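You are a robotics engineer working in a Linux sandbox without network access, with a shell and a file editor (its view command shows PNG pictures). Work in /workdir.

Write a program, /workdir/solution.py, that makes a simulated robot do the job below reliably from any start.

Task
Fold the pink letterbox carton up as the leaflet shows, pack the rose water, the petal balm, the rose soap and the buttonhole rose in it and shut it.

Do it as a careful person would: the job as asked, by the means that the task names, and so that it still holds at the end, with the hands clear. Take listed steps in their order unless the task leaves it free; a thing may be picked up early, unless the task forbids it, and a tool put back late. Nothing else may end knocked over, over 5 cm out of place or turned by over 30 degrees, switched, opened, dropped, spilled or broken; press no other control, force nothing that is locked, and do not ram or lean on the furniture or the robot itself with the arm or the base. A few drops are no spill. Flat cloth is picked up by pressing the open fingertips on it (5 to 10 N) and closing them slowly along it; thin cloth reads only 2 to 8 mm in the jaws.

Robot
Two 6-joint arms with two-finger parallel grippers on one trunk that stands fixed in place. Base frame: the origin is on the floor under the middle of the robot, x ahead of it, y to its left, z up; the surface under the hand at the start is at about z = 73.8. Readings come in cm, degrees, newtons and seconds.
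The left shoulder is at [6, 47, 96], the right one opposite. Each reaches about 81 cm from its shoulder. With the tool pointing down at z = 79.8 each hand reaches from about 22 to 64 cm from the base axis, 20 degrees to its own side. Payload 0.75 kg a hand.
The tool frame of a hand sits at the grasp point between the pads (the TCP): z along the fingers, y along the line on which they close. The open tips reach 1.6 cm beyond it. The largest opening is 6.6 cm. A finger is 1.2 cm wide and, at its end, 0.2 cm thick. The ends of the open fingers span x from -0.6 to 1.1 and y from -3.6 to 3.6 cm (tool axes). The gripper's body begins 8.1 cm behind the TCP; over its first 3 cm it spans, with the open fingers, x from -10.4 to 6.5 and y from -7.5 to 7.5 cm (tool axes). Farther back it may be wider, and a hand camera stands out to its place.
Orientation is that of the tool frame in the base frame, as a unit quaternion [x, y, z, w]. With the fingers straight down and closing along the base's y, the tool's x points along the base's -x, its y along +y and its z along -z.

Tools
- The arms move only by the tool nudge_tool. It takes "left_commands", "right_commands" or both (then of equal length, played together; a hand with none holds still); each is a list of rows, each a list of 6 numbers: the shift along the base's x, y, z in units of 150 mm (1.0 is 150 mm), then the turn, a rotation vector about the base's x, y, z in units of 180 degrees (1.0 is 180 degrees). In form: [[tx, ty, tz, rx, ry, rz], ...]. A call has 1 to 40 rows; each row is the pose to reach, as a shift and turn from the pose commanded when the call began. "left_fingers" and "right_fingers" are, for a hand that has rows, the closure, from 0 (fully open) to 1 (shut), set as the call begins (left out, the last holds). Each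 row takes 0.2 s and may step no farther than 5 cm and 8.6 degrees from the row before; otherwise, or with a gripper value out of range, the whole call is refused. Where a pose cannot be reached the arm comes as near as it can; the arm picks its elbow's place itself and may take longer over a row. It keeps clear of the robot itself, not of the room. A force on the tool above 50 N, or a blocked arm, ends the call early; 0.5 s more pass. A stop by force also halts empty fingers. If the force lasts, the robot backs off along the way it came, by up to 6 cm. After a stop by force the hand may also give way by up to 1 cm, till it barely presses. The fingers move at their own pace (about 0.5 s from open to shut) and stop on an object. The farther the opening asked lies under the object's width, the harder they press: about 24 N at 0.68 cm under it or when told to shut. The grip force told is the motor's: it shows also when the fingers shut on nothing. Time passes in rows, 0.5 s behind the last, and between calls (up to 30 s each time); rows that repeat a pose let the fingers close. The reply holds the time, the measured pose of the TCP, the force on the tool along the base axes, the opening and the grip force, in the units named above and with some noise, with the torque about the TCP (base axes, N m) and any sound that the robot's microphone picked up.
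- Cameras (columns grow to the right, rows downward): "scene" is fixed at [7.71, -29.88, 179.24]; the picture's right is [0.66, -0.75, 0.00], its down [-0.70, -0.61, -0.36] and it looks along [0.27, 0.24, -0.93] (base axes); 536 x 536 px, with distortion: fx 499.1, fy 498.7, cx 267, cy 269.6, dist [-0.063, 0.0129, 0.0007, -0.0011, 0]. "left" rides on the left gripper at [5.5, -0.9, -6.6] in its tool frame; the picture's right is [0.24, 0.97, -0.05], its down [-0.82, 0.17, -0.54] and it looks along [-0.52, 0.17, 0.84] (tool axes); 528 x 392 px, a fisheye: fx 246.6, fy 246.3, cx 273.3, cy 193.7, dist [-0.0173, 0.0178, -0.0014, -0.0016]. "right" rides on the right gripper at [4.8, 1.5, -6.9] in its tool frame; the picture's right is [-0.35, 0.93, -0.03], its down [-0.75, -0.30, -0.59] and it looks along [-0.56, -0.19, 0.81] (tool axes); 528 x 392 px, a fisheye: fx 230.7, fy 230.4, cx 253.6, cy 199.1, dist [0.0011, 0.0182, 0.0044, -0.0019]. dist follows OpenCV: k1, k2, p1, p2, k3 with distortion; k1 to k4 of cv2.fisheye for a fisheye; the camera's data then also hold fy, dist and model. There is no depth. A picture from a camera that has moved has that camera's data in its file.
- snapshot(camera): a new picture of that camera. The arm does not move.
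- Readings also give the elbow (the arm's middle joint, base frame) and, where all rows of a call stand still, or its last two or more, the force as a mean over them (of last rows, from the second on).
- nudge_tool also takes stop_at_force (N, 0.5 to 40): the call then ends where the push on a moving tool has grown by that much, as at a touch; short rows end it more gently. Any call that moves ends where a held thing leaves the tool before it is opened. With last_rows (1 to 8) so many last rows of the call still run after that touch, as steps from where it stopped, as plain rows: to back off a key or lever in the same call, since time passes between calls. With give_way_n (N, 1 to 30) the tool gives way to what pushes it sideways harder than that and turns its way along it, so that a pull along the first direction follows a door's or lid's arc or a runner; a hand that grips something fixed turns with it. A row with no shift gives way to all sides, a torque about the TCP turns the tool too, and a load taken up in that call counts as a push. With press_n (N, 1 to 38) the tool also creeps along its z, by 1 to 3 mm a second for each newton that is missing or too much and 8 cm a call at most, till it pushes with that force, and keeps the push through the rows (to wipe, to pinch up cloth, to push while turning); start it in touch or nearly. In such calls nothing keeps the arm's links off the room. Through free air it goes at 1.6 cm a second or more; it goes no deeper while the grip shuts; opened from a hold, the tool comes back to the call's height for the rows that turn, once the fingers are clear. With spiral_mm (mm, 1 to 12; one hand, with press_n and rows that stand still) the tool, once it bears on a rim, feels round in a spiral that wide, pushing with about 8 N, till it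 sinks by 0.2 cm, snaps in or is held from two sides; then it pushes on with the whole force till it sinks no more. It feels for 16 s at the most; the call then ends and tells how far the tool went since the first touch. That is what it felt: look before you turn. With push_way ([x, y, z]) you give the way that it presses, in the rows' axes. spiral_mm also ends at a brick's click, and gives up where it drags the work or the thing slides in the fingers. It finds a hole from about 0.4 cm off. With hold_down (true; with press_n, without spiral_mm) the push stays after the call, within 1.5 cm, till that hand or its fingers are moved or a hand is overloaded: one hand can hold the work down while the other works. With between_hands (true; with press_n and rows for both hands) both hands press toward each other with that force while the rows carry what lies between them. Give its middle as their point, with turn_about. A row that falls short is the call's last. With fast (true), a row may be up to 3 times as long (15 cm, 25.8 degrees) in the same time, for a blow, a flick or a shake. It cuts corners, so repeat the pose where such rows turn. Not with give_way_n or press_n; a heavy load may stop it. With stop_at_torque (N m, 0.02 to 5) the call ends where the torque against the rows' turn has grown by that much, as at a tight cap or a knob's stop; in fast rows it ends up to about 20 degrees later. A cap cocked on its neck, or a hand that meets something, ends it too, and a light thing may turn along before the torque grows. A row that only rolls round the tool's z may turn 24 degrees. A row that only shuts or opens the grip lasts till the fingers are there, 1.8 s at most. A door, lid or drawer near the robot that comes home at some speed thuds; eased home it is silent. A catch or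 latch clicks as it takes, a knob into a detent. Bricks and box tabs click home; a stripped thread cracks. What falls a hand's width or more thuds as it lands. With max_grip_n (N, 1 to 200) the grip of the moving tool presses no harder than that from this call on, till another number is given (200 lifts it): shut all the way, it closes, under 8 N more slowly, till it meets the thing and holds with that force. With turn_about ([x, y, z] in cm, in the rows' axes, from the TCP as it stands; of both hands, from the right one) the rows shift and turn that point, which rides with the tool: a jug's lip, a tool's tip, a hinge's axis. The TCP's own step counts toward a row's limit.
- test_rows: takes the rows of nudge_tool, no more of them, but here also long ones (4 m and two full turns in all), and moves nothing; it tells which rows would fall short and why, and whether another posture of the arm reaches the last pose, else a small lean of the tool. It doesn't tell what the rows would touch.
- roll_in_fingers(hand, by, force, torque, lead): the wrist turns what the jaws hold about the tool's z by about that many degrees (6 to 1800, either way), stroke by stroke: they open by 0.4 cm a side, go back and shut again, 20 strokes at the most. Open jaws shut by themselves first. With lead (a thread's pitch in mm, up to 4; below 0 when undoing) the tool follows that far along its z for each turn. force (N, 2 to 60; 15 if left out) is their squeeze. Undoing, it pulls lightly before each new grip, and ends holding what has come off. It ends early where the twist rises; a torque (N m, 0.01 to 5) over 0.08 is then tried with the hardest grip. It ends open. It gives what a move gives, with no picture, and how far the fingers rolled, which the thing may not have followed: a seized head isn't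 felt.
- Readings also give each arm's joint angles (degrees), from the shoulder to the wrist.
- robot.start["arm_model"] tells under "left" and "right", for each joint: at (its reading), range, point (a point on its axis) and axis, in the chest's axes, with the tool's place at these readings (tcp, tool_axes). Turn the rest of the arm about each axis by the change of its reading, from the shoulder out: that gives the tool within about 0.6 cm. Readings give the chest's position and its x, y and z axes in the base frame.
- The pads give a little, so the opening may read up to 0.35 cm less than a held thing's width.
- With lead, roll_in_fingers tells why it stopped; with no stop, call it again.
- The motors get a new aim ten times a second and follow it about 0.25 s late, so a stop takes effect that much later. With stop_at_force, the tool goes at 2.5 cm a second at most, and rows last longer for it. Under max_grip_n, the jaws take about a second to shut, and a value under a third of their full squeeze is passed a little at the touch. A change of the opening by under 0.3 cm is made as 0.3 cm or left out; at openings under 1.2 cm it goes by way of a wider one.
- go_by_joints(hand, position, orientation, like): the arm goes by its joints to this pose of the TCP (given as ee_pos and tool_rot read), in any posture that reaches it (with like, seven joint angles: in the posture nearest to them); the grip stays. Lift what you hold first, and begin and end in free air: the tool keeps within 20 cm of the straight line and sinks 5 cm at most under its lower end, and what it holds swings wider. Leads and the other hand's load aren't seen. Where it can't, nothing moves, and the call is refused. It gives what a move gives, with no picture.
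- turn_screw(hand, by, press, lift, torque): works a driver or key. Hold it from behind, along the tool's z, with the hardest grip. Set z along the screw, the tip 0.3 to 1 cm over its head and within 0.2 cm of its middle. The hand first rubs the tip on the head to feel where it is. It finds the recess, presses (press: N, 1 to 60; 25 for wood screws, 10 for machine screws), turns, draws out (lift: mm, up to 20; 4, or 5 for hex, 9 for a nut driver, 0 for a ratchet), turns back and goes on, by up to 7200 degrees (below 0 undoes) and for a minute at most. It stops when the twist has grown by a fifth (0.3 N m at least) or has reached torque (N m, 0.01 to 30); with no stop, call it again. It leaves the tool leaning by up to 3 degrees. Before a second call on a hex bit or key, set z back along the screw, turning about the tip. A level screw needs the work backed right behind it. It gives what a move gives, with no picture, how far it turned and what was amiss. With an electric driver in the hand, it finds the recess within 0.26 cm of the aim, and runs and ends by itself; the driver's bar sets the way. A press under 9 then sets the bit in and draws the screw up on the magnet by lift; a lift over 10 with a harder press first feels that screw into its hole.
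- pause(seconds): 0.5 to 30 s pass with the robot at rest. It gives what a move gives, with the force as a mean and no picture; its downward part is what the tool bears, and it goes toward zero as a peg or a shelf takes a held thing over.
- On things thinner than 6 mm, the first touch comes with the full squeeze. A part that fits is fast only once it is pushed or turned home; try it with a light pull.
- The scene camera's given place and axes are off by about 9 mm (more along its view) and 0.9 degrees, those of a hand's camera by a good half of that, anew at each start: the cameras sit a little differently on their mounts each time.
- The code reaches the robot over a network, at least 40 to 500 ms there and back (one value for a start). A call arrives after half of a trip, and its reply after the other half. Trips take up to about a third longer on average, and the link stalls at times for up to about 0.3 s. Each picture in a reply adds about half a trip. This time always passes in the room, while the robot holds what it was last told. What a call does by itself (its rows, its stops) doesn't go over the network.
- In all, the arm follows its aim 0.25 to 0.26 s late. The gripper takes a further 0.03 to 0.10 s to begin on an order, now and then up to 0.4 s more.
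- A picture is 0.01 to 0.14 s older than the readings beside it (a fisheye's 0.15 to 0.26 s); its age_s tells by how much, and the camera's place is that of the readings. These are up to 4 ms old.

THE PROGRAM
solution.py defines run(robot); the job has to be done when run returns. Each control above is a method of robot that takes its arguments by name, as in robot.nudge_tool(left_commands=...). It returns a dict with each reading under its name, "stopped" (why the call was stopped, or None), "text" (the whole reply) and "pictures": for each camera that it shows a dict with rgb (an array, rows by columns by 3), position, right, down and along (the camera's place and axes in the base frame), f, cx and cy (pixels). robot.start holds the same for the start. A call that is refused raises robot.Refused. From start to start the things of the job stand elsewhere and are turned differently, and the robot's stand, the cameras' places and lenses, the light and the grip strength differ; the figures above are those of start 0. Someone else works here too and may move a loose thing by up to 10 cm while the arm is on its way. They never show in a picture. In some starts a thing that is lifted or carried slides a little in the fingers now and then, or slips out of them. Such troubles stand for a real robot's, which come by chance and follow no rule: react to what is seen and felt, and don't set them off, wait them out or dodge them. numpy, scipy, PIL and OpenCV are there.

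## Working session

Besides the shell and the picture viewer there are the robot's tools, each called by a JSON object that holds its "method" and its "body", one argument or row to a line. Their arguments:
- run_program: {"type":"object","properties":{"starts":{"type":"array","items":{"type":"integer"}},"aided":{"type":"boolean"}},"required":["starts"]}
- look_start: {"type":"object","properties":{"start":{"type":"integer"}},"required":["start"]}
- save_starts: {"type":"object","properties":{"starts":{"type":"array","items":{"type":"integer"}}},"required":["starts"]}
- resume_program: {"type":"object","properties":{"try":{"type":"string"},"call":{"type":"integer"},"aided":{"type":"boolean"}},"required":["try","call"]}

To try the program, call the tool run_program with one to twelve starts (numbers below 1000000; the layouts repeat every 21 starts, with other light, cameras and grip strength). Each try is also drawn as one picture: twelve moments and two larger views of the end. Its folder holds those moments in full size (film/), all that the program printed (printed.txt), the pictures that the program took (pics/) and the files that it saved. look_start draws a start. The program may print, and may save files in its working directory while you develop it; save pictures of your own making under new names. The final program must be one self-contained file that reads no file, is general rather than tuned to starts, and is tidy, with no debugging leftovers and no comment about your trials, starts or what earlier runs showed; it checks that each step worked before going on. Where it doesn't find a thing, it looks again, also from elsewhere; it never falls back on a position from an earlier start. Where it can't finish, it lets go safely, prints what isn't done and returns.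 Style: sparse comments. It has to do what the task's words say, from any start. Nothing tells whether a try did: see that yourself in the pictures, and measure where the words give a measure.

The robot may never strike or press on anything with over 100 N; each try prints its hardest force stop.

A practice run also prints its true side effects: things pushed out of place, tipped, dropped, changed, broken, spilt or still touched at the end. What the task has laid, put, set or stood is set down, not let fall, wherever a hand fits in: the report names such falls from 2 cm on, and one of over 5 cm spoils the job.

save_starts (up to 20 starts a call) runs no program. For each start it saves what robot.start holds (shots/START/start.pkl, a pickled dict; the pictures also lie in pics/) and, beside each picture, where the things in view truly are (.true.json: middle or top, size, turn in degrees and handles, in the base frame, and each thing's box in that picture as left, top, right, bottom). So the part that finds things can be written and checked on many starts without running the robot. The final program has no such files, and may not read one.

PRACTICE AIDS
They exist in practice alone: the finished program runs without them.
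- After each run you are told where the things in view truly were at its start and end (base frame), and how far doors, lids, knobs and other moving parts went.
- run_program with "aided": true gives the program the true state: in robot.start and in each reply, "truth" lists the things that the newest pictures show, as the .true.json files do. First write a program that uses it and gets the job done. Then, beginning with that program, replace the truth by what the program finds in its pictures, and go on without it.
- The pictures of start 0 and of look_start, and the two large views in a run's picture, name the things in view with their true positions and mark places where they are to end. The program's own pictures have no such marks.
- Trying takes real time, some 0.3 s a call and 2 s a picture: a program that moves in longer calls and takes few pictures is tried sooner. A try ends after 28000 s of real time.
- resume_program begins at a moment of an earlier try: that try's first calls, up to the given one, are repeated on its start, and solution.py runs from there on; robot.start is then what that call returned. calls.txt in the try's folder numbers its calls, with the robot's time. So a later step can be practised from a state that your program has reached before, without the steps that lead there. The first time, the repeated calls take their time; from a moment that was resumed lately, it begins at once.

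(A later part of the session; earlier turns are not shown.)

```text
truly, at the start (base frame, cm): pink letterbox carton middle [42.6, 27.4, 74.7], turned 154.0 degrees; rose water middle [31.5, 52.7, 75.8], turned 176.0 degrees; pink letterbox carton inside top [42.6, 27.3, 74.9], turned 154.0 degrees; petal balm middle [36.4, -21.3, 75.9], turned 84.0 degrees; rose soap middle [39.6, 62.1, 75.7], turned -145.0 degrees; buttonhole rose middle [59.8, -15.8, 76.8], turned -38.0 degrees; pink letterbox carton lid flap middle [29.0, -0.4, 74.7], turned to 0.0 degrees (shut 90.0, open 0.0); pink letterbox carton lid middle [33.4, 8.5, 74.7], turned to 0.0 degrees (shut 90.0, open 0.0); pink letterbox carton right lid wing middle [22.7, 13.3, 74.7], turned to 0.0 degrees (shut 90.0, open 0.0); pink letterbox carton left lid wing middle [43.8, 3.0, 74.7], turned to 0.0 degrees (shut 90.0, open 0.0); pink letterbox carton back wall middle [37.9, 17.7, 74.7], turned to -0.0 degrees (shut 90.0, open 0.0); pink letterbox carton right front ear middle [35.9, 42.7, 74.7], turned to -0.0 degrees (shut 90.0, open 0.0); pink letterbox carton right back ear middle [26.4, 23.4, 74.7], turned to 0.0 degrees (shut 90.0, open 0.0); pink letterbox carton right side middle [31.1, 33.1, 74.7], turned to 0.0 degrees (shut 90.0, open 0.0); pink letterbox carton left back ear middle [49.4, 12.2, 74.7], turned to 0.0 degrees (shut 90.0, open 0.0); pink letterbox carton front wall middle [47.4, 37.2, 74.7], turned to -0.0 degrees (shut 90.0, open 0.0)
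truly, at the end (base frame, cm): pink letterbox carton wall top middle [44.0, 9.2, 80.0], turned to 90.9 degrees (shut 90.0, open 0.0); pink letterbox carton front wall middle [44.0, 9.5, 77.4], turned to 89.5 degrees (shut 90.0, open 0.0); pink letterbox carton lid flap middle [43.8, 8.4, 77.8], turned to 87.3 degrees (shut 90.0, open 0.0); pink letterbox carton inner wall middle [43.9, 8.8, 77.4], turned to 88.4 degrees (shut 90.0, open 0.0); pink letterbox carton lid middle [42.5, 0.7, 80.0], turned to 92.5 degrees (shut 90.0, open 0.0); pink letterbox carton back wall middle [41.3, -6.7, 77.4], turned to 87.6 degrees (shut 90.0, open 0.0); pink letterbox carton left side middle [52.7, -0.3, 77.4], turned to 89.7 degrees (shut 90.0, open 0.0); pink letterbox carton right lid wing middle [33.2, 2.6, 78.0], turned to 94.0 degrees (shut 90.0, open 0.0); pink letterbox carton right side middle [32.6, 3.1, 77.4], turned to 89.7 degrees (shut 90.0, open 0.0); leaflet middle [74.0, 17.8, 87.9], turned -80.0 degrees
truly, parts that move: pink letterbox carton lid flap turns from 90 (shut) to 0 (open) degrees: 0 at the start, -18.8 to 121 on the way, 87.3 at the end; pink letterbox carton lid turns from 90 (shut) to 0 (open) degrees: 0 at the start, -0.1 to 92.5 on the way, 92.5 at the end; pink letterbox carton right lid wing turns from 90 (shut) to 0 (open) degrees: 0 at the start, 0 to 163.4 on the way, 94 at the end; pink letterbox carton left lid wing turns from 90 (shut) to 0 (open) degrees: 0 at the start, 0 to 167 on the way, 96.3 at the end; pink letterbox carton back wall turns from 90 (shut) to 0 (open) degrees: -0 at the start, -0.2 to 90.5 on the way, 87.6 at the end; pink letterbox carton right front ear turns from 90 (shut) to 0 (open) degrees: -0 at the start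, -68.2 to 147.8 on the way, 89.6 at the end; pink letterbox carton right back ear turns from 90 (shut) to 0 (open) degrees: 0 at the start, -73.9 to 150.5 on the way, 89.4 at the end; pink letterbox carton right side turns from 90 (shut) to 0 (open) degrees: 0 at the start, 0 to 159.5 on the way, 89.7 at the end
The carton is folded, packed and shut.

start 10503: the program ran to its end; ended at 1305 s after 524 calls; force stops 0; side effects: none; picture: runs/119_start10503/film.png
truly, at the start (base frame, cm): pink letterbox carton middle [36.4, -15.2, 73.6], turned 149.0 degrees; rose water middle [44.1, 21.2, 74.7], turned -162.0 degrees; pink letterbox carton inside top [36.4, -15.4, 73.8], turned 149.0 degrees; petal balm middle [32.8, 20.6, 74.7], turned -156.0 degrees; rose soap middle [23.6, -54.5, 74.6], turned -84.0 degrees; buttonhole rose middle [48.1, -55.6, 76.1], turned -109.0 degrees; pink letterbox carton right front ear middle [31.1, 0.6, 73.6], turned to -0.0 degrees (shut 90.0, open 0.0); pink letterbox carton right side middle [25.5, -8.6, 73.6], turned to 0.0 degrees (shut 90.0, open 0.0); pink letterbox carton front wall middle [42.1, -6.0, 73.6], turned to -0.0 degrees (shut 90.0, open 0.0); pink letterbox carton wall top middle [43.6, -3.4, 73.6], turned to -0.0 degrees (shut 90.0, open 0.0); pink letterbox carton inner wall middle [45.1, -0.9, 73.6], turned to -0.0 degrees (shut 90.0, open 0.0); pink letterbox carton right back ear middle [19.9, -17.8, 73.6], turned to 0.0 degrees (shut 90.0, open 0.0); pink letterbox carton left lid wing middle [35.4, -39.7, 73.6], turned to 0.0 degrees (shut 90.0, open 0.0); pink letterbox carton left back ear middle [41.8, -31.0, 73.6], turned to 0.0 degrees (shut 90.0, open 0.0); pink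 letterbox carton back wall middle [30.8, -24.5, 73.6], turned to -0.0 degrees (shut 90.0, open 0.0); pink letterbox carton lid middle [25.5, -33.3, 73.6], turned to -0.0 degrees (shut 90.0, open 0.0)
truly, at the end (base frame, cm): pink letterbox carton wall top middle [43.8, 8.0, 78.9], turned to 92.0 degrees (shut 90.0, open 0.0); pink letterbox carton front wall middle [43.8, 8.4, 76.3], turned to 89.5 degrees (shut 90.0, open 0.0); pink letterbox carton inner wall middle [43.7, 7.7, 76.3], turned to 87.2 degrees (shut 90.0, open 0.0); pink letterbox carton lid flap middle [43.6, 7.2, 76.4], turned to 86.5 degrees (shut 90.0, open 0.0); pink letterbox carton back wall middle [41.4, -7.9, 76.3], turned to 87.7 degrees (shut 90.0, open 0.0); pink letterbox carton lid middle [42.5, -0.4, 78.8], turned to 93.2 degrees (shut 90.0, open 0.0); pink letterbox carton left side middle [52.7, -1.2, 76.3], turned to 89.6 degrees (shut 90.0, open 0.0); pink letterbox carton right lid wing middle [33.1, 1.3, 76.7], turned to 94.7 degrees (shut 90.0, open 0.0); pink letterbox carton right side middle [32.5, 1.8, 76.3], turned to 89.7 degrees (shut 90.0, open 0.0); leaflet middle [71.6, -22.6, 86.7], turned -108.0 degrees
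truly, parts that move: pink letterbox carton right front ear turns from 90 (shut) to 0 (open) degrees: -0 at the start, -66.8 to 146.8 on the way, 89.6 at the end; pink letterbox carton right side turns from 90 (shut) to 0 (open) degrees: 0 at the start, 0 to 159.3 on the way, 89.7 at the end; pink letterbox carton front wall turns from 90 (shut) to 0 (open) degrees: -0 at the start, -0 to 90.5 on the way, 89.5 at the end; pink letterbox carton wall top turns from 90 (shut) to 0 (open) degrees: -0 at the start, -0 to 98.2 on the way, 92 at the end; pink letterbox carton inner wall turns from 90 (shut) to 0 (open) degrees: -0 at the start, -0 to 100.3 on the way, 87.2 at the end; pink letterbox carton right back ear turns from 90 (shut) to 0 (open) degrees: 0 at the start, -73.2 to 165.2 on the way, 91.2 at the end; pink letterbox carton left lid wing turns from 90 (shut) to 0 (open) degrees: 0 at the start, 0 to 168.7 on the way, 97.6 at the end; pink letterbox carton left back ear turns from 90 (shut) to 0 (open) degrees: 0 at the start, -68 to 161.1 on the way, 91 at the end
lift a side: the jaws shut to 0.0 cm
pack: the jaws shut to 0.0 cm
The carton is folded, packed and shut.

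start 10507: the program ran to its end; ended at 1029 s after 463 calls; force stops 0; side effects: none; picture: runs/119_start10507/film.png
truly, at the start (base frame, cm): pink letterbox carton middle [40.9, -14.8, 74.7], turned -11.0 degrees; rose water middle [56.4, 27.9, 75.8], turned 93.0 degrees; pink letterbox carton inside top [40.9, -14.6, 74.8], turned -11.0 degrees; petal balm middle [33.7, 30.3, 75.8], turned 159.0 degrees; rose soap middle [31.5, -52.2, 75.7], turned -176.0 degrees; buttonhole rose middle [54.8, -52.4, 77.1], turned -68.0 degrees; pink letterbox carton left back ear middle [30.3, -1.8, 74.7], turned to 0.0 degrees (shut 90.0, open 0.0); pink letterbox carton left lid wing middle [33.4, 8.5, 74.7], turned to 0.0 degrees (shut 90.0, open 0.0); pink letterbox carton back wall middle [42.9, -4.1, 74.7], turned to -0.0 degrees (shut 90.0, open 0.0); pink letterbox carton lid middle [44.8, 6.0, 74.7], turned to 0.0 degrees (shut 90.0, open 0.0); pink letterbox carton left side middle [28.3, -12.4, 74.7], turned to 0.0 degrees (shut 90.0, open 0.0); pink letterbox carton inner wall middle [37.8, -31.2, 74.7], turned to -0.0 degrees (shut 90.0, open 0.0); pink letterbox carton wall top middle [38.3, -28.4, 74.7], turned to -0.0 degrees (shut 90.0, open 0.0); pink letterbox carton front wall middle [38.9, -25.4, 74.7], turned to -0.0 degrees (shut 90.0, open 0.0); pink letterbox carton lid flap middle [46.7, 15.7, 74.7], turned to 0.0 degrees (shut 90.0, open 0.0); pink letterbox carton right front ear middle [51.5, -27.7, 74.7], turned to -0.0 degrees (shut 90.0, open 0.0)
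truly, at the end (base frame, cm): pink letterbox carton wall top middle [44.0, -7.8, 80.0], turned to 87.7 degrees (shut 90.0, open 0.0); pink letterbox carton front wall middle [44.1, -8.1, 77.4], turned to 89.5 degrees (shut 90.0, open 0.0); pink letterbox carton lid flap middle [43.9, -7.0, 78.0], turned to 88.0 degrees (shut 90.0, open 0.0); pink letterbox carton inner wall middle [44.0, -7.4, 77.4], turned to 91.5 degrees (shut 90.0, open 0.0); pink letterbox carton back wall middle [41.8, 8.2, 77.4], turned to 87.6 degrees (shut 90.0, open 0.0); pink letterbox carton lid middle [42.8, 0.7, 80.1], turned to 91.7 degrees (shut 90.0, open 0.0); pink letterbox carton left lid wing middle [33.4, -1.0, 78.0], turned to 93.6 degrees (shut 90.0, open 0.0); pink letterbox carton right side middle [53.0, 1.4, 77.4], turned to 89.4 degrees (shut 90.0, open 0.0); pink letterbox carton left side middle [32.8, -1.5, 77.4], turned to 89.5 degrees (shut 90.0, open 0.0); leaflet middle [75.0, -20.1, 87.8], turned -101.0 degrees
truly, parts that move: pink letterbox carton left back ear turns from 90 (shut) to 0 (open) degrees: 0 at the start, -72.9 to 163.1 on the way, 90.3 at the end; pink letterbox carton left lid wing turns from 90 (shut) to 0 (open) degrees: 0 at the start, 0 to 162.8 on the way, 93.6 at the end; pink letterbox carton back wall turns from 90 (shut) to 0 (open) degrees: -0 at the start, -0.2 to 90.5 on the way, 87.6 at the end; pink letterbox carton lid turns from 90 (shut) to 0 (open) degrees: 0 at the start, 0 to 91.7 on the way, 91.7 at the end; pink letterbox carton left side turns from 90 (shut) to 0 (open) degrees: 0 at the start, 0 to 159.2 on the way, 89.5 at the end; pink letterbox carton inner wall turns from 90 (shut) to 0 (open) degrees: -0 at the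 start, -0 to 123.3 on the way, 91.5 at the end; pink letterbox carton wall top turns from 90 (shut) to 0 (open) degrees: -0 at the start, -0 to 92.5 on the way, 87.7 at the end; pink letterbox carton front wall turns from 90 (shut) to 0 (open) degrees: -0 at the start, -0 to 90.6 on the way, 89.5 at the end
make room: the jaws shut to 0.0 cm
The carton is folded, packed and shut.

start 10511: the program ran to its end; ended at 991 s after 434 calls; force stops 0; side effects: none; picture: runs/119_start10511/film.png
truly, at the start (base frame, cm): pink letterbox carton middle [48.3, 3.3, 73.9], turned 172.0 degrees; rose water middle [35.0, -34.6, 75.2], turned -162.0 degrees; pink letterbox carton inside top [48.3, 3.2, 74.1], turned 172.0 degrees; petal balm middle [73.7, 35.0, 75.1], turned -141.0 degrees; rose soap middle [44.8, 36.8, 75.0], turned 4.0 degrees; buttonhole rose middle [56.3, -36.1, 75.4], turned 105.0 degrees; pink letterbox carton right front ear middle [37.1, 15.7, 73.9], turned to -0.0 degrees (shut 90.0, open 0.0); pink letterbox carton right lid wing middle [33.8, -16.3, 73.9], turned to 0.0 degrees (shut 90.0, open 0.0); pink letterbox carton right side middle [35.6, 5.1, 73.9], turned to 0.0 degrees (shut 90.0, open 0.0); pink letterbox carton right back ear middle [34.2, -5.6, 73.9], turned to 0.0 degrees (shut 90.0, open 0.0); pink letterbox carton lid middle [45.4, -17.6, 73.9], turned to 0.0 degrees (shut 90.0, open 0.0); pink letterbox carton back wall middle [46.8, -7.4, 73.9], turned to -0.0 degrees (shut 90.0, open 0.0); pink letterbox carton front wall middle [49.8, 14.1, 73.9], turned to -0.0 degrees (shut 90.0, open 0.0); pink letterbox carton wall top middle [50.2, 17.0, 73.9], turned to -0.0 degrees (shut 90.0, open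 0.0); pink letterbox carton lid flap middle [44.1, -27.4, 73.9], turned to 0.0 degrees (shut 90.0, open 0.0); pink letterbox carton inner wall middle [50.6, 19.9, 73.9], turned to -0.0 degrees (shut 90.0, open 0.0)
truly, at the end (base frame, cm): pink letterbox carton wall top middle [44.1, 8.6, 79.2], turned to 90.9 degrees (shut 90.0, open 0.0); pink letterbox carton front wall middle [44.2, 8.9, 76.6], turned to 89.5 degrees (shut 90.0, open 0.0); pink letterbox carton inner wall middle [44.1, 8.2, 76.6], turned to 88.3 degrees (shut 90.0, open 0.0); pink letterbox carton lid flap middle [44.0, 7.8, 76.7], turned to 86.4 degrees (shut 90.0, open 0.0); pink letterbox carton back wall middle [42.4, -7.4, 76.6], turned to 87.7 degrees (shut 90.0, open 0.0); pink letterbox carton lid middle [43.2, 0.1, 79.1], turned to 93.4 degrees (shut 90.0, open 0.0); pink letterbox carton left side middle [53.4, -0.3, 76.6], turned to 89.6 degrees (shut 90.0, open 0.0); pink letterbox carton right lid wing middle [33.7, 1.4, 77.1], turned to 91.9 degrees (shut 90.0, open 0.0); pink letterbox carton right side middle [33.2, 1.9, 76.6], turned to 89.7 degrees (shut 90.0, open 0.0); leaflet middle [76.2, 5.5, 87.1], turned -94.0 degrees
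truly, parts that move: pink letterbox carton right front ear turns from 90 (shut) to 0 (open) degrees: -0 at the start, -68.4 to 148.2 on the way, 89.6 at the end; pink letterbox carton right lid wing turns from 90 (shut) to 0 (open) degrees: 0 at the start, 0 to 160.2 on the way, 91.9 at the end; pink letterbox carton right side turns from 90 (shut) to 0 (open) degrees: 0 at the start, 0 to 159.1 on the way, 89.7 at the end; pink letterbox carton right back ear turns from 90 (shut) to 0 (open) degrees: 0 at the start, -72.3 to 159.5 on the way, 91.6 at the end; pink letterbox carton lid turns from 90 (shut) to 0 (open) degrees: 0 at the start, -0.2 to 93.4 on the way, 93.4 at the end; pink letterbox carton back wall turns from 90 (shut) to 0 (open) degrees: -0 at the start, -0.1 to 90.5 on the way, 87.7 at the end; pink letterbox carton front wall turns from 90 (shut) to 0 (open) degrees: -0 at the start, -0 to 90.5 on the way, 89.5 at the end; pink letterbox carton wall top turns from 90 (shut) to 0 (open) degrees: -0 at the start, -0 to 98.4 on the way, 90.9 at the end
The carton is folded, packed and shut.

start 10513: the program ran to its end; ended at 1254 s after 507 calls; force stops 0; side effects: none; picture: runs/119_start10513/film.png
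truly, at the start (base frame, cm): pink letterbox carton middle [41.9, 3.8, 74.9], turned -169.0 degrees; rose water middle [43.1, -36.2, 76.2], turned -99.0 degrees; pink letterbox carton inside top [41.9, 3.6, 75.1], turned -169.0 degrees; petal balm middle [59.2, 27.6, 76.1], turned 40.0 degrees; rose soap middle [26.5, 28.4, 75.8], turned -141.0 degrees; buttonhole rose middle [57.6, -31.2, 77.6], turned -117.0 degrees; pink letterbox carton inner wall middle [38.7, 20.2, 74.9], turned to -0.0 degrees (shut 90.0, open 0.0); pink letterbox carton wall top middle [39.3, 17.4, 74.9], turned to -0.0 degrees (shut 90.0, open 0.0); pink letterbox carton front wall middle [39.8, 14.4, 74.9], turned to -0.0 degrees (shut 90.0, open 0.0); pink letterbox carton right lid wing middle [34.4, -19.5, 74.9], turned to 0.0 degrees (shut 90.0, open 0.0); pink letterbox carton right back ear middle [31.3, -9.2, 74.9], turned to 0.0 degrees (shut 90.0, open 0.0); pink letterbox carton left front ear middle [52.4, 16.8, 74.9], turned to -0.0 degrees (shut 90.0, open 0.0); pink letterbox carton right front ear middle [27.3, 11.9, 74.9], turned to -0.0 degrees (shut 90.0, open 0.0); pink letterbox carton lid middle [45.9, -17.0, 74.9], turned to -0.0 degrees (shut 90.0, open 0.0); pink letterbox carton back wall middle [43.9, -6.8, 74.9], turned to -0.0 degrees (shut 90.0, open 0.0); pink letterbox carton right side middle [29.3, 1.4, 74.9], turned to 0.0 degrees (shut 90.0, open 0.0)
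truly, at the end (base frame, cm): pink letterbox carton wall top middle [43.8, 9.6, 80.2], turned to 92.1 degrees (shut 90.0, open 0.0); pink letterbox carton front wall middle [43.8, 9.9, 77.6], turned to 89.5 degrees (shut 90.0, open 0.0); pink letterbox carton inner wall middle [43.7, 9.2, 77.6], turned to 87.1 degrees (shut 90.0, open 0.0); pink letterbox carton lid flap middle [43.7, 8.7, 77.5], turned to 85.6 degrees (shut 90.0, open 0.0); pink letterbox carton back wall middle [41.3, -6.4, 77.6], turned to 87.8 degrees (shut 90.0, open 0.0); pink letterbox carton lid middle [42.5, 1.1, 80.0], turned to 94.2 degrees (shut 90.0, open 0.0); pink letterbox carton right lid wing middle [33.1, 2.8, 77.9], turned to 94.1 degrees (shut 90.0, open 0.0); pink letterbox carton left side middle [52.6, 0.3, 77.6], turned to 89.7 degrees (shut 90.0, open 0.0); pink letterbox carton right side middle [32.6, 3.3, 77.6], turned to 89.7 degrees (shut 90.0, open 0.0); leaflet middle [72.9, 0.6, 88.1], turned -80.0 degrees
truly, parts that move: pink letterbox carton inner wall turns from 90 (shut) to 0 (open) degrees: -0 at the start, -0 to 104.9 on the way, 87.1 at the end; pink letterbox carton wall top turns from 90 (shut) to 0 (open) degrees: -0 at the start, -0 to 98.2 on the way, 92.1 at the end; pink letterbox carton front wall turns from 90 (shut) to 0 (open) degrees: -0 at the start, -0 to 90.5 on the way, 89.5 at the end; pink letterbox carton right lid wing turns from 90 (shut) to 0 (open) degrees: 0 at the start, -0.2 to 163.7 on the way, 94.1 at the end; pink letterbox carton right back ear turns from 90 (shut) to 0 (open) degrees: 0 at the start, -73.8 to 154.5 on the way, 89.5 at the end; pink letterbox carton left front ear turns from 90 (shut) to 0 (open) degrees: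 -0 at the start, -61.4 to 150.7 on the way, 89.6 at the end; pink letterbox carton right front ear turns from 90 (shut) to 0 (open) degrees: -0 at the start, -67 to 150.1 on the way, 89.6 at the end; pink letterbox carton lid turns from 90 (shut) to 0 (open) degrees: -0 at the start, -0.1 to 94.2 on the way, 94.2 at the end
raise the back wall: the jaws shut to 0.0 cm
The carton is folded, packed and shut.

start 10515: the program ran to its end; ended at 1026 s after 447 calls; force stops 0; side effects: none; picture: runs/119_start10515/film.png
truly, at the start (base frame, cm): pink letterbox carton middle [41.9, -0.3, 73.9], turned -159.0 degrees; rose water middle [38.0, 29.8, 75.0], turned -14.0 degrees; pink letterbox carton inside top [41.9, -0.4, 74.0], turned -159.0 degrees; petal balm middle [35.1, 39.8, 75.0], turned 62.0 degrees; rose soap middle [61.5, -33.2, 74.9], turned 167.0 degrees; buttonhole rose middle [48.0, -44.7, 76.7], turned -100.0 degrees; pink letterbox carton wall top middle [36.9, 12.6, 73.9], turned to -0.0 degrees (shut 90.0, open 0.0); pink letterbox carton front wall middle [38.0, 9.8, 73.9], turned to -0.0 degrees (shut 90.0, open 0.0); pink letterbox carton inner wall middle [35.9, 15.4, 73.9], turned to -0.0 degrees (shut 90.0, open 0.0); pink letterbox carton right front ear middle [26.1, 5.2, 73.9], turned to -0.0 degrees (shut 90.0, open 0.0); pink letterbox carton right side middle [29.9, -4.8, 73.9], turned to 0.0 degrees (shut 90.0, open 0.0); pink letterbox carton left front ear middle [50.0, 14.3, 73.9], turned to -0.0 degrees (shut 90.0, open 0.0); pink letterbox carton right back ear middle [33.8, -14.9, 73.9], turned to 0.0 degrees (shut 90.0, open 0.0); pink letterbox carton left side middle [53.8, 4.3, 73.9], turned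 to 0.0 degrees (shut 90.0, open 0.0); pink letterbox carton right lid wing middle [38.6, -24.5, 73.9], turned to 0.0 degrees (shut 90.0, open 0.0); pink letterbox carton back wall middle [45.7, -10.4, 73.9], turned to -0.0 degrees (shut 90.0, open 0.0)
truly, at the end (base frame, cm): pink letterbox carton middle [42.0, 0.0, 73.9], turned 170.0 degrees; pink letterbox carton wall top middle [43.4, 7.7, 79.2], turned to 91.0 degrees (shut 90.0, open 0.0); pink letterbox carton front wall middle [43.4, 8.1, 76.6], turned to 89.5 degrees (shut 90.0, open 0.0); pink letterbox carton lid flap middle [43.2, 6.9, 76.8], turned to 86.9 degrees (shut 90.0, open 0.0); pink letterbox carton inner wall middle [43.3, 7.4, 76.6], turned to 88.2 degrees (shut 90.0, open 0.0); pink letterbox carton lid middle [41.8, -0.7, 79.1], turned to 92.9 degrees (shut 90.0, open 0.0); pink letterbox carton back wall middle [40.5, -8.1, 76.6], turned to 87.7 degrees (shut 90.0, open 0.0); pink letterbox carton right lid wing middle [32.5, 1.3, 77.1], turned to 95.3 degrees (shut 90.0, open 0.0); pink letterbox carton left side middle [52.0, -1.8, 76.6], turned to 89.6 degrees (shut 90.0, open 0.0); pink letterbox carton right side middle [32.0, 1.8, 76.6], turned to 89.7 degrees (shut 90.0, open 0.0); leaflet middle [75.6, -7.4, 87.0], turned -89.0 degrees
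truly, parts that move: pink letterbox carton wall top turns from 90 (shut) to 0 (open) degrees: -0 at the start, -0 to 98.2 on the way, 91 at the end; pink letterbox carton front wall turns from 90 (shut) to 0 (open) degrees: -0 at the start, -0 to 90.5 on the way, 89.5 at the end; pink letterbox carton inner wall turns from 90 (shut) to 0 (open) degrees: -0 at the start, -0 to 112.8 on the way, 88.2 at the end; pink letterbox carton right front ear turns from 90 (shut) to 0 (open) degrees: -0 at the start, -67.1 to 149.5 on the way, 89.6 at the end; pink letterbox carton right side turns from 90 (shut) to 0 (open) degrees: 0 at the start, 0 to 159.5 on the way, 89.7 at the end; pink letterbox carton left front ear turns from 90 (shut) to 0 (open) degrees: -0 at the start, -61.2 to 153 on the way, 89.6 at the end; pink letterbox carton right back ear turns from 90 (shut) to 0 (open) degrees: 0 at the start, -73.6 to 155 on the way, 89.5 at the end; pink letterbox carton left side turns from 90 (shut) to 0 (open) degrees: 0 at the start, 0 to 158 on the way, 89.6 at the end
pack: the jaws shut to 0.01 cm
The carton is folded, packed and shut.

start 10516: the program ran to its end; ended at 1152 s after 458 calls; force stops 0; side effects: none; picture: runs/119_start10516/film.png
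truly, at the start (base frame, cm): pink letterbox carton middle [42.0, 2.1, 73.4], turned 180.0 degrees; rose water middle [38.4, -44.6, 74.7], turned -83.0 degrees; pink letterbox carton inside top [42.0, 2.0, 73.6], turned 180.0 degrees; petal balm middle [34.3, 27.0, 74.5], turned 179.0 degrees; rose soap middle [64.8, 32.3, 74.4], turned -94.0 degrees; buttonhole rose middle [55.3, -29.5, 76.2], turned -62.0 degrees; pink letterbox carton right lid wing middle [30.2, -19.3, 73.4], turned to 0.0 degrees (shut 90.0, open 0.0); pink letterbox carton right back ear middle [29.2, -8.6, 73.4], turned to 0.0 degrees (shut 90.0, open 0.0); pink letterbox carton back wall middle [42.0, -8.7, 73.4], turned to -0.0 degrees (shut 90.0, open 0.0); pink letterbox carton lid middle [41.9, -19.0, 73.4], turned to 0.0 degrees (shut 90.0, open 0.0); pink letterbox carton right front ear middle [29.3, 13.0, 73.4], turned to -0.0 degrees (shut 90.0, open 0.0); pink letterbox carton front wall middle [42.1, 13.0, 73.4], turned to -0.0 degrees (shut 90.0, open 0.0); pink letterbox carton right side middle [29.2, 2.2, 73.4], turned to 0.0 degrees (shut 90.0, open 0.0); pink letterbox carton wall top middle [42.1, 16.0, 73.4], turned to -0.0 degrees (shut 90.0, open 0.0); pink letterbox carton inner wall middle [42.1, 18.9, 73.4], turned to -0.0 degrees (shut 90.0, open 0.0); pink letterbox carton lid flap middle [41.9, -28.8, 73.4], turned to 0.0 degrees (shut 90.0, open 0.0)
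truly, at the end (base frame, cm): pink letterbox carton wall top middle [43.9, 8.2, 78.7], turned to 91.8 degrees (shut 90.0, open 0.0); pink letterbox carton front wall middle [44.0, 8.5, 76.1], turned to 89.5 degrees (shut 90.0, open 0.0); pink letterbox carton inner wall middle [43.9, 7.8, 76.1], turned to 87.4 degrees (shut 90.0, open 0.0); pink letterbox carton lid flap middle [43.8, 7.4, 76.1], turned to 86.0 degrees (shut 90.0, open 0.0); pink letterbox carton back wall middle [41.6, -7.8, 76.1], turned to 87.7 degrees (shut 90.0, open 0.0); pink letterbox carton lid middle [42.7, -0.3, 78.5], turned to 93.8 degrees (shut 90.0, open 0.0); pink letterbox carton left side middle [52.8, -1.0, 76.1], turned to 90.5 degrees (shut 90.0, open 0.0); pink letterbox carton right lid wing middle [33.1, 1.4, 76.5], turned to 89.5 degrees (shut 90.0, open 0.0); pink letterbox carton right side middle [32.7, 1.9, 76.1], turned to 89.7 degrees (shut 90.0, open 0.0); leaflet middle [76.4, -1.0, 86.6], turned -85.0 degrees
truly, parts that move: pink letterbox carton right lid wing turns from 90 (shut) to 0 (open) degrees: 0 at the start, 0 to 155.8 on the way, 89.5 at the end; pink letterbox carton right back ear turns from 90 (shut) to 0 (open) degrees: 0 at the start, -72.4 to 150.8 on the way, 89.5 at the end; pink letterbox carton back wall turns from 90 (shut) to 0 (open) degrees: -0 at the start, -0.1 to 90 on the way, 87.7 at the end; pink letterbox carton lid turns from 90 (shut) to 0 (open) degrees: 0 at the start, -0.1 to 93.8 on the way, 93.8 at the end; pink letterbox carton right front ear turns from 90 (shut) to 0 (open) degrees: -0 at the start, -65.3 to 147.8 on the way, 89.6 at the end; pink letterbox carton front wall turns from 90 (shut) to 0 (open) degrees: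 -0 at the start, -0 to 90.5 on the way, 89.5 at the end; pink letterbox carton right side turns from 90 (shut) to 0 (open) degrees: 0 at the start, 0 to 159.1 on the way, 89.7 at the end; pink letterbox carton wall top turns from 90 (shut) to 0 (open) degrees: -0 at the start, -0 to 98.3 on the way, 91.8 at the end
make room: the jaws shut to 0.0 cm
The carton is folded, packed and shut.

start 10519: the program ran to its end; ended at 1054 s after 453 calls; force stops 0; side effects: none; picture: runs/119_start10519/film.png
truly, at the start (base frame, cm): pink letterbox carton middle [43.4, 4.3, 75.0], turned -179.0 degrees; rose water middle [39.2, 34.5, 76.1], turned -153.0 degrees; pink letterbox carton inside top [43.4, 4.2, 75.2], turned -179.0 degrees; petal balm middle [51.4, 27.4, 76.2], turned 138.0 degrees; rose soap middle [37.3, -31.0, 76.1], turned -1.0 degrees; buttonhole rose middle [49.1, -33.3, 77.6], turned -67.0 degrees; pink letterbox carton wall top middle [43.1, 18.2, 75.0], turned to -0.0 degrees (shut 90.0, open 0.0); pink letterbox carton front wall middle [43.2, 15.2, 75.0], turned to -0.0 degrees (shut 90.0, open 0.0); pink letterbox carton inner wall middle [43.0, 21.1, 75.0], turned to -0.0 degrees (shut 90.0, open 0.0); pink letterbox carton right front ear middle [30.4, 14.8, 75.0], turned to -0.0 degrees (shut 90.0, open 0.0); pink letterbox carton right side middle [30.5, 4.1, 75.0], turned to 0.0 degrees (shut 90.0, open 0.0); pink letterbox carton right lid wing middle [32.0, -17.3, 75.0], turned to 0.0 degrees (shut 90.0, open 0.0); pink letterbox carton right back ear middle [30.8, -6.7, 75.0], turned to 0.0 degrees (shut 90.0, open 0.0); pink letterbox carton left front ear middle [56.0, 15.3, 75.0], turned to -0.0 degrees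 (shut 90.0, open 0.0); pink letterbox carton lid middle [43.8, -16.8, 75.0], turned to 0.0 degrees (shut 90.0, open 0.0); pink letterbox carton back wall middle [43.6, -6.5, 75.0], turned to -0.0 degrees (shut 90.0, open 0.0)
truly, at the end (base frame, cm): pink letterbox carton middle [42.8, 0.8, 75.0], turned 173.0 degrees; pink letterbox carton wall top middle [43.8, 8.6, 80.3], turned to 90.5 degrees (shut 90.0, open 0.0); pink letterbox carton lid flap middle [43.7, 7.7, 78.4], turned to 88.3 degrees (shut 90.0, open 0.0); pink letterbox carton front wall middle [43.8, 8.9, 77.7], turned to 89.5 degrees (shut 90.0, open 0.0); pink letterbox carton inner wall middle [43.7, 8.2, 77.7], turned to 88.7 degrees (shut 90.0, open 0.0); pink letterbox carton back wall middle [41.7, -7.4, 77.7], turned to 87.6 degrees (shut 90.0, open 0.0); pink letterbox carton lid middle [42.7, 0.1, 80.5], turned to 91.3 degrees (shut 90.0, open 0.0); pink letterbox carton right lid wing middle [33.2, 1.6, 78.4], turned to 93.5 degrees (shut 90.0, open 0.0); pink letterbox carton left side middle [52.9, -0.5, 77.7], turned to 89.6 degrees (shut 90.0, open 0.0); pink letterbox carton right side middle [32.7, 2.1, 77.7], turned to 89.6 degrees (shut 90.0, open 0.0); leaflet middle [75.0, 6.7, 88.2], turned -92.0 degrees
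truly, parts that move: pink letterbox carton wall top turns from 90 (shut) to 0 (open) degrees: -0 at the start, -0 to 98.2 on the way, 90.5 at the end; pink letterbox carton front wall turns from 90 (shut) to 0 (open) degrees: -0 at the start, -0 to 90.5 on the way, 89.5 at the end; pink letterbox carton inner wall turns from 90 (shut) to 0 (open) degrees: -0 at the start, -0 to 112.8 on the way, 88.7 at the end; pink letterbox carton right front ear turns from 90 (shut) to 0 (open) degrees: -0 at the start, -67.6 to 148.3 on the way, 89.6 at the end; pink letterbox carton right side turns from 90 (shut) to 0 (open) degrees: 0 at the start, 0 to 159.4 on the way, 89.6 at the end; pink letterbox carton right lid wing turns from 90 (shut) to 0 (open) degrees: 0 at the start, 0 to 162.6 on the way, 93.5 at the end; pink letterbox carton right back ear turns from 90 (shut) to 0 (open) degrees: 0 at the start, -73.4 to 160.6 on the way, 92.1 at the end; pink letterbox carton left front ear turns from 90 (shut) to 0 (open) degrees: -0 at the start, -62.1 to 149.8 on the way, 89.6 at the end
make room: stopped in row 5 (right hand): the held thing left the tool; the commanded pose is now the measured one
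The carton is folded, packed and shut.

start 10520: the program ran to its end; ended at 1005 s after 470 calls; force stops 0; side effects: none; picture: runs/119_start10520/film.png
truly, at the start (base frame, cm): pink letterbox carton middle [47.3, 12.8, 74.9], turned 165.0 degrees; rose water middle [49.1, -46.4, 76.0], turned -88.0 degrees; pink letterbox carton inside top [47.3, 12.7, 75.0], turned 165.0 degrees; petal balm middle [41.4, 43.8, 76.0], turned 107.0 degrees; rose soap middle [33.9, 29.5, 75.9], turned 63.0 degrees; buttonhole rose middle [57.3, -35.5, 76.6], turned 78.0 degrees; pink letterbox carton right lid wing middle [30.5, -4.9, 74.9], turned to 0.0 degrees (shut 90.0, open 0.0); pink letterbox carton lid flap middle [39.4, -17.1, 74.9], turned to 0.0 degrees (shut 90.0, open 0.0); pink letterbox carton lid middle [41.9, -7.6, 74.9], turned to 0.0 degrees (shut 90.0, open 0.0); pink letterbox carton right side middle [34.9, 16.1, 74.9], turned to 0.0 degrees (shut 90.0, open 0.0); pink letterbox carton right front ear middle [37.7, 26.5, 74.9], turned to -0.0 degrees (shut 90.0, open 0.0); pink letterbox carton right back ear middle [32.2, 5.7, 74.9], turned to 0.0 degrees (shut 90.0, open 0.0); pink letterbox carton back wall middle [44.6, 2.4, 74.9], turned to -0.0 degrees (shut 90.0, open 0.0); pink letterbox carton front wall middle [50.1, 23.3, 74.9], turned to -0.0 degrees (shut 90.0, open 0.0); pink letterbox carton wall top middle [50.8, 26.2, 74.9], turned to -0.0 degrees (shut 90.0, open 0.0); pink letterbox carton left lid wing middle [53.2, -10.9, 74.9], turned to 0.0 degrees (shut 90.0, open 0.0)
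truly, at the end (base frame, cm): pink letterbox carton wall top middle [43.6, 7.2, 80.2], turned to 92.2 degrees (shut 90.0, open 0.0); pink letterbox carton front wall middle [43.7, 7.6, 77.6], turned to 89.5 degrees (shut 90.0, open 0.0); pink letterbox carton lid flap middle [43.5, 6.4, 78.1], turned to 88.2 degrees (shut 90.0, open 0.0); pink letterbox carton inner wall middle [43.5, 6.9, 77.6], turned to 87.0 degrees (shut 90.0, open 0.0); pink letterbox carton back wall middle [41.3, -8.7, 77.6], turned to 88.0 degrees (shut 90.0, open 0.0); pink letterbox carton lid middle [42.4, -1.2, 80.3], turned to 91.5 degrees (shut 90.0, open 0.0); pink letterbox carton right lid wing middle [33.0, 0.5, 78.2], turned to 94.7 degrees (shut 90.0, open 0.0); pink letterbox carton left side middle [52.6, -2.0, 77.6], turned to 89.7 degrees (shut 90.0, open 0.0); pink letterbox carton right side middle [32.4, 0.9, 77.6], turned to 89.7 degrees (shut 90.0, open 0.0); leaflet middle [75.9, 4.6, 88.0], turned -89.0 degrees
truly, parts that move: pink letterbox carton right lid wing turns from 90 (shut) to 0 (open) degrees: 0 at the start, 0 to 164.8 on the way, 94.7 at the end; pink letterbox carton lid flap turns from 90 (shut) to 0 (open) degrees: 0 at the start, -17.3 to 122.3 on the way, 88.2 at the end; pink letterbox carton lid turns from 90 (shut) to 0 (open) degrees: 0 at the start, -0.1 to 91.5 on the way, 91.5 at the end; pink letterbox carton right side turns from 90 (shut) to 0 (open) degrees: 0 at the start, 0 to 159.4 on the way, 89.7 at the end; pink letterbox carton right front ear turns from 90 (shut) to 0 (open) degrees: -0 at the start, -66.6 to 149 on the way, 89.6 at the end; pink letterbox carton right back ear turns from 90 (shut) to 0 (open) degrees: 0 at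 the start, -73.4 to 172 on the way, 93.4 at the end; pink letterbox carton back wall turns from 90 (shut) to 0 (open) degrees: -0 at the start, -0.5 to 90.5 on the way, 88 at the end; pink letterbox carton front wall turns from 90 (shut) to 0 (open) degrees: -0 at the start, -0 to 90.5 on the way, 89.5 at the end
The carton is folded, packed and shut.
```

```bash
cd /workdir; python3 - <<'P'
import glob,cv2,numpy as np,json
def crop(f,at=(42.5,0,76),r=70,size=280):
    j=json.load(open(f[:-4]+'.json'))
    d=np.array(at)-j['position']; z=d@j['along']
    u=int(j['cx']+j['f']*(d@j['right'])/z); v=int(j['cy']+j['f']*(d@j['down'])/z)
    im=cv2.copyMakeBorder(cv2.imread(f),r,r,r,r,0)[v:v+2*r,u:u+2*r]
    return cv2.resize(im,(size,size),interpolation=cv2.INTER_CUBIC)
T=[]
for d in sorted(glob.glob('runs/119*')):
    fs=sorted(glob.glob(d+'/pics/*_scene.png'))
    a,b=crop(fs[-7]),crop(fs[-1])
    cv2.putText(a,d.split('start')[1],(5,20),0,0.7,(0,255,255),2)
    T.append(np.hstack([a,b]))
cv2.imwrite('v/m119.png',np.vstack([np.hstack(T[i:i+3]) for i in (0,3,6,9)]))
P
```

```text
(no output)
```

View /workdir/v/m119.png

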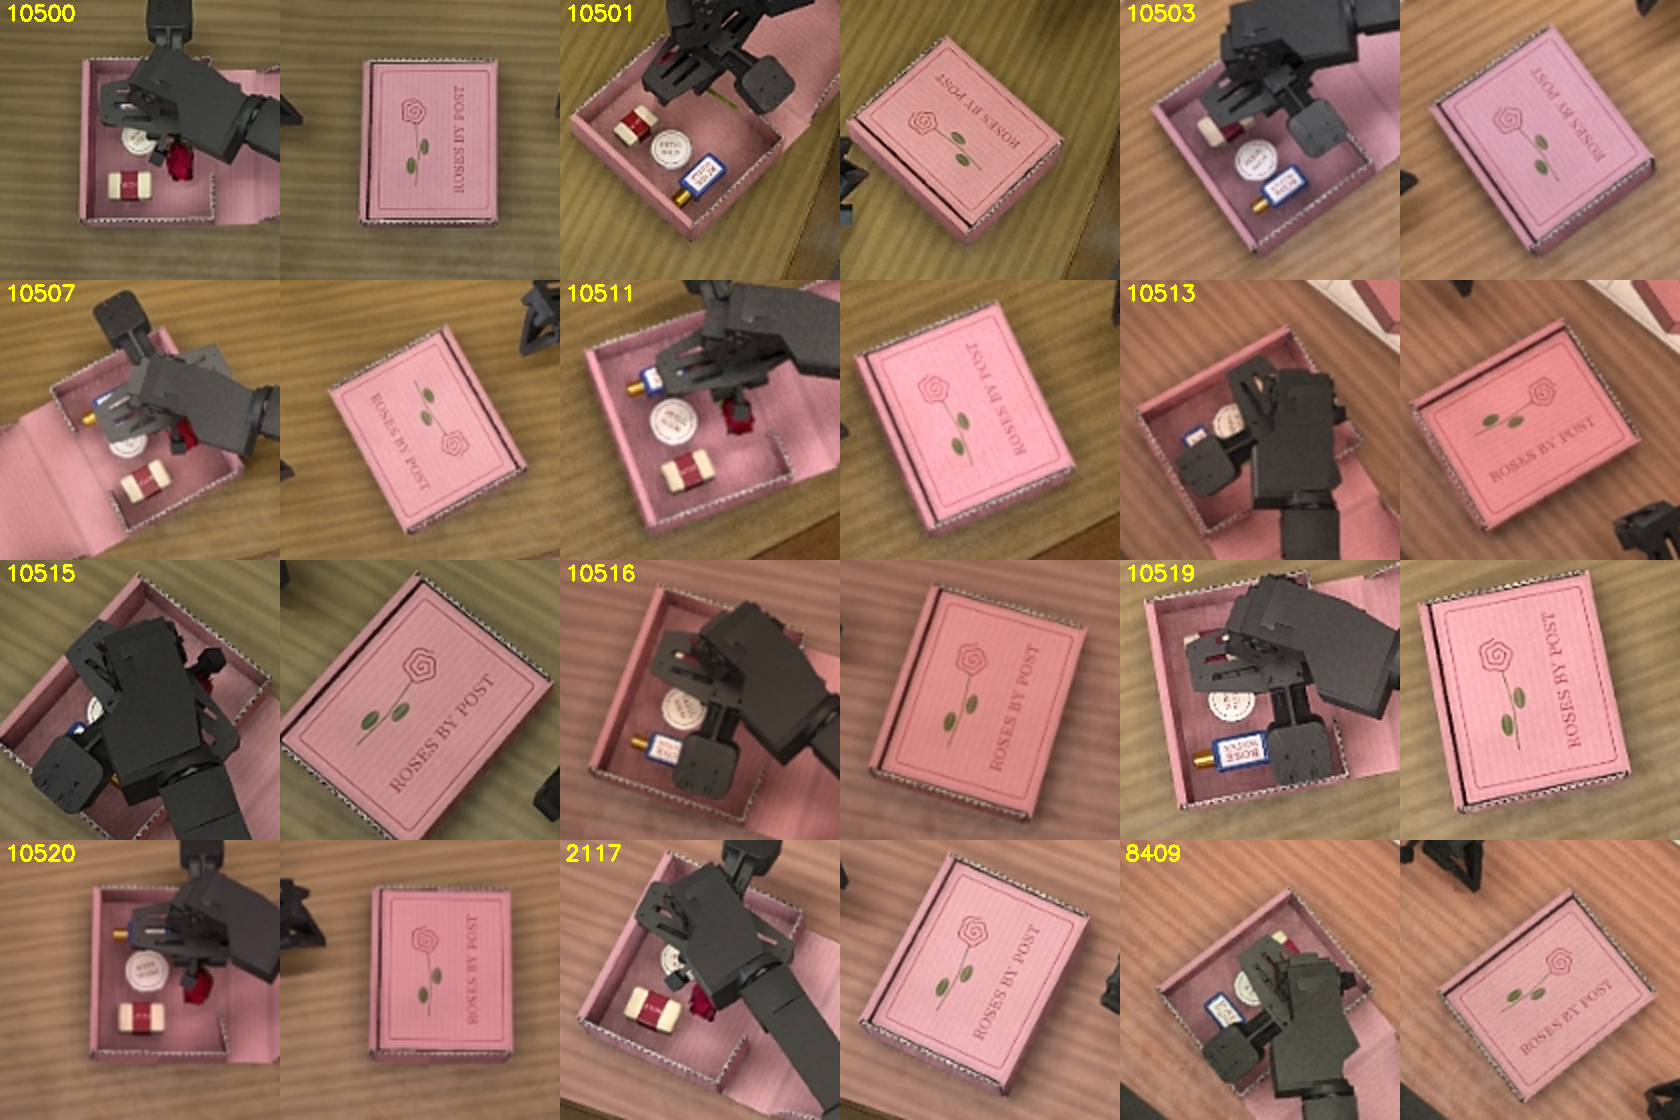

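```bash
cd /workdir && python3 - <<'P'
import glob,cv2,numpy as np,json
def crop(f,at=(42.5,0,76),r=70,size=280):
    j=json.load(open(f[:-4]+'.json'))
    d=np.array(at)-j['position']; z=d@j['along']
    u=int(j['cx']+j['f']*(d@j['right'])/z); v=int(j['cy']+j['f']*(d@j['down'])/z)
    im=cv2.copyMakeBorder(cv2.imread(f),r,r,r,r,0)[v:v+2*r,u:u+2*r]
    return cv2.resize(im,(size,size),interpolation=cv2.INTER_CUBIC)
T=[]
for d in sorted(glob.glob('runs/119*')):
    a=crop(sorted(glob.glob(d+'/pics/*_scene.png'))[-6])
    cv2.putText(a,d.split('start')[1],(5,20),0,0.7,(0,255,255),2)
    T.append(a)
cv2.imwrite('v/m119b.png',np.vstack([np.hstack(T[i:i+4]) for i in (0,4,8)]))
P
cmp solution.py runs/119_start10500/solution.py && echo identical; grep -nE 'open\(|pickle|truth|DEV|^import|^from' solution.py; grep -nE '^\s*#' solution.py | grep -v -- '-----'; grep -niE 'start [0-9]|run [0-9]|trial' solution.py
```

```text
identical
2:import re
3:from contextlib import contextmanager, suppress
4:from functools import lru_cache, partial
5:from itertools import product
7:import cv2
8:import numpy as np
9:from numpy.lib.stride_tricks import sliding_window_view
10:from scipy.optimize import least_squares
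11:from scipy.spatial.transform import Rotation
161:# Carton frame: origin under the middle of its bottom, +Y toward the lid, Z up. '+' and '-' name the two X sides.
762:# name: length, width, height, grip force
1391:            # As the hand tips back, the inner pad lifts the tabs over the bottom.
1409:            # Between the pads the tabs only creep into their slots; they go home once the wall is let go and drawn inward.
```

View /workdir/v/m119b.png

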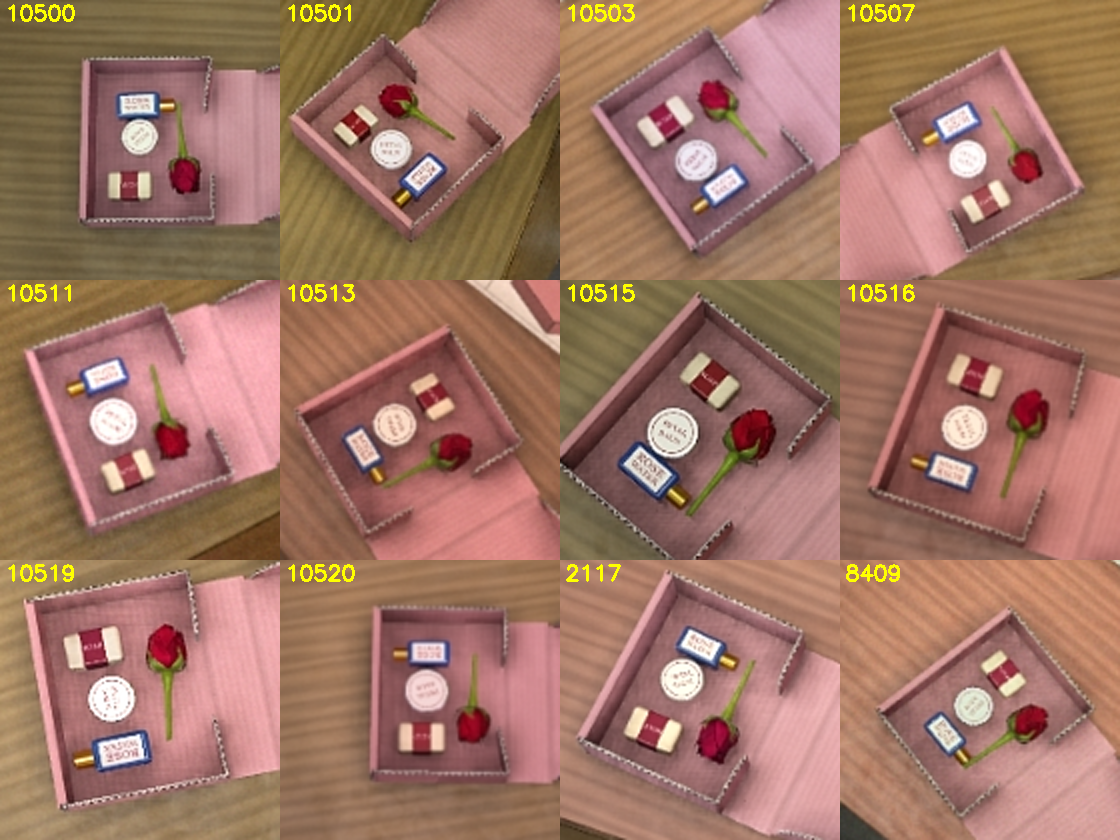

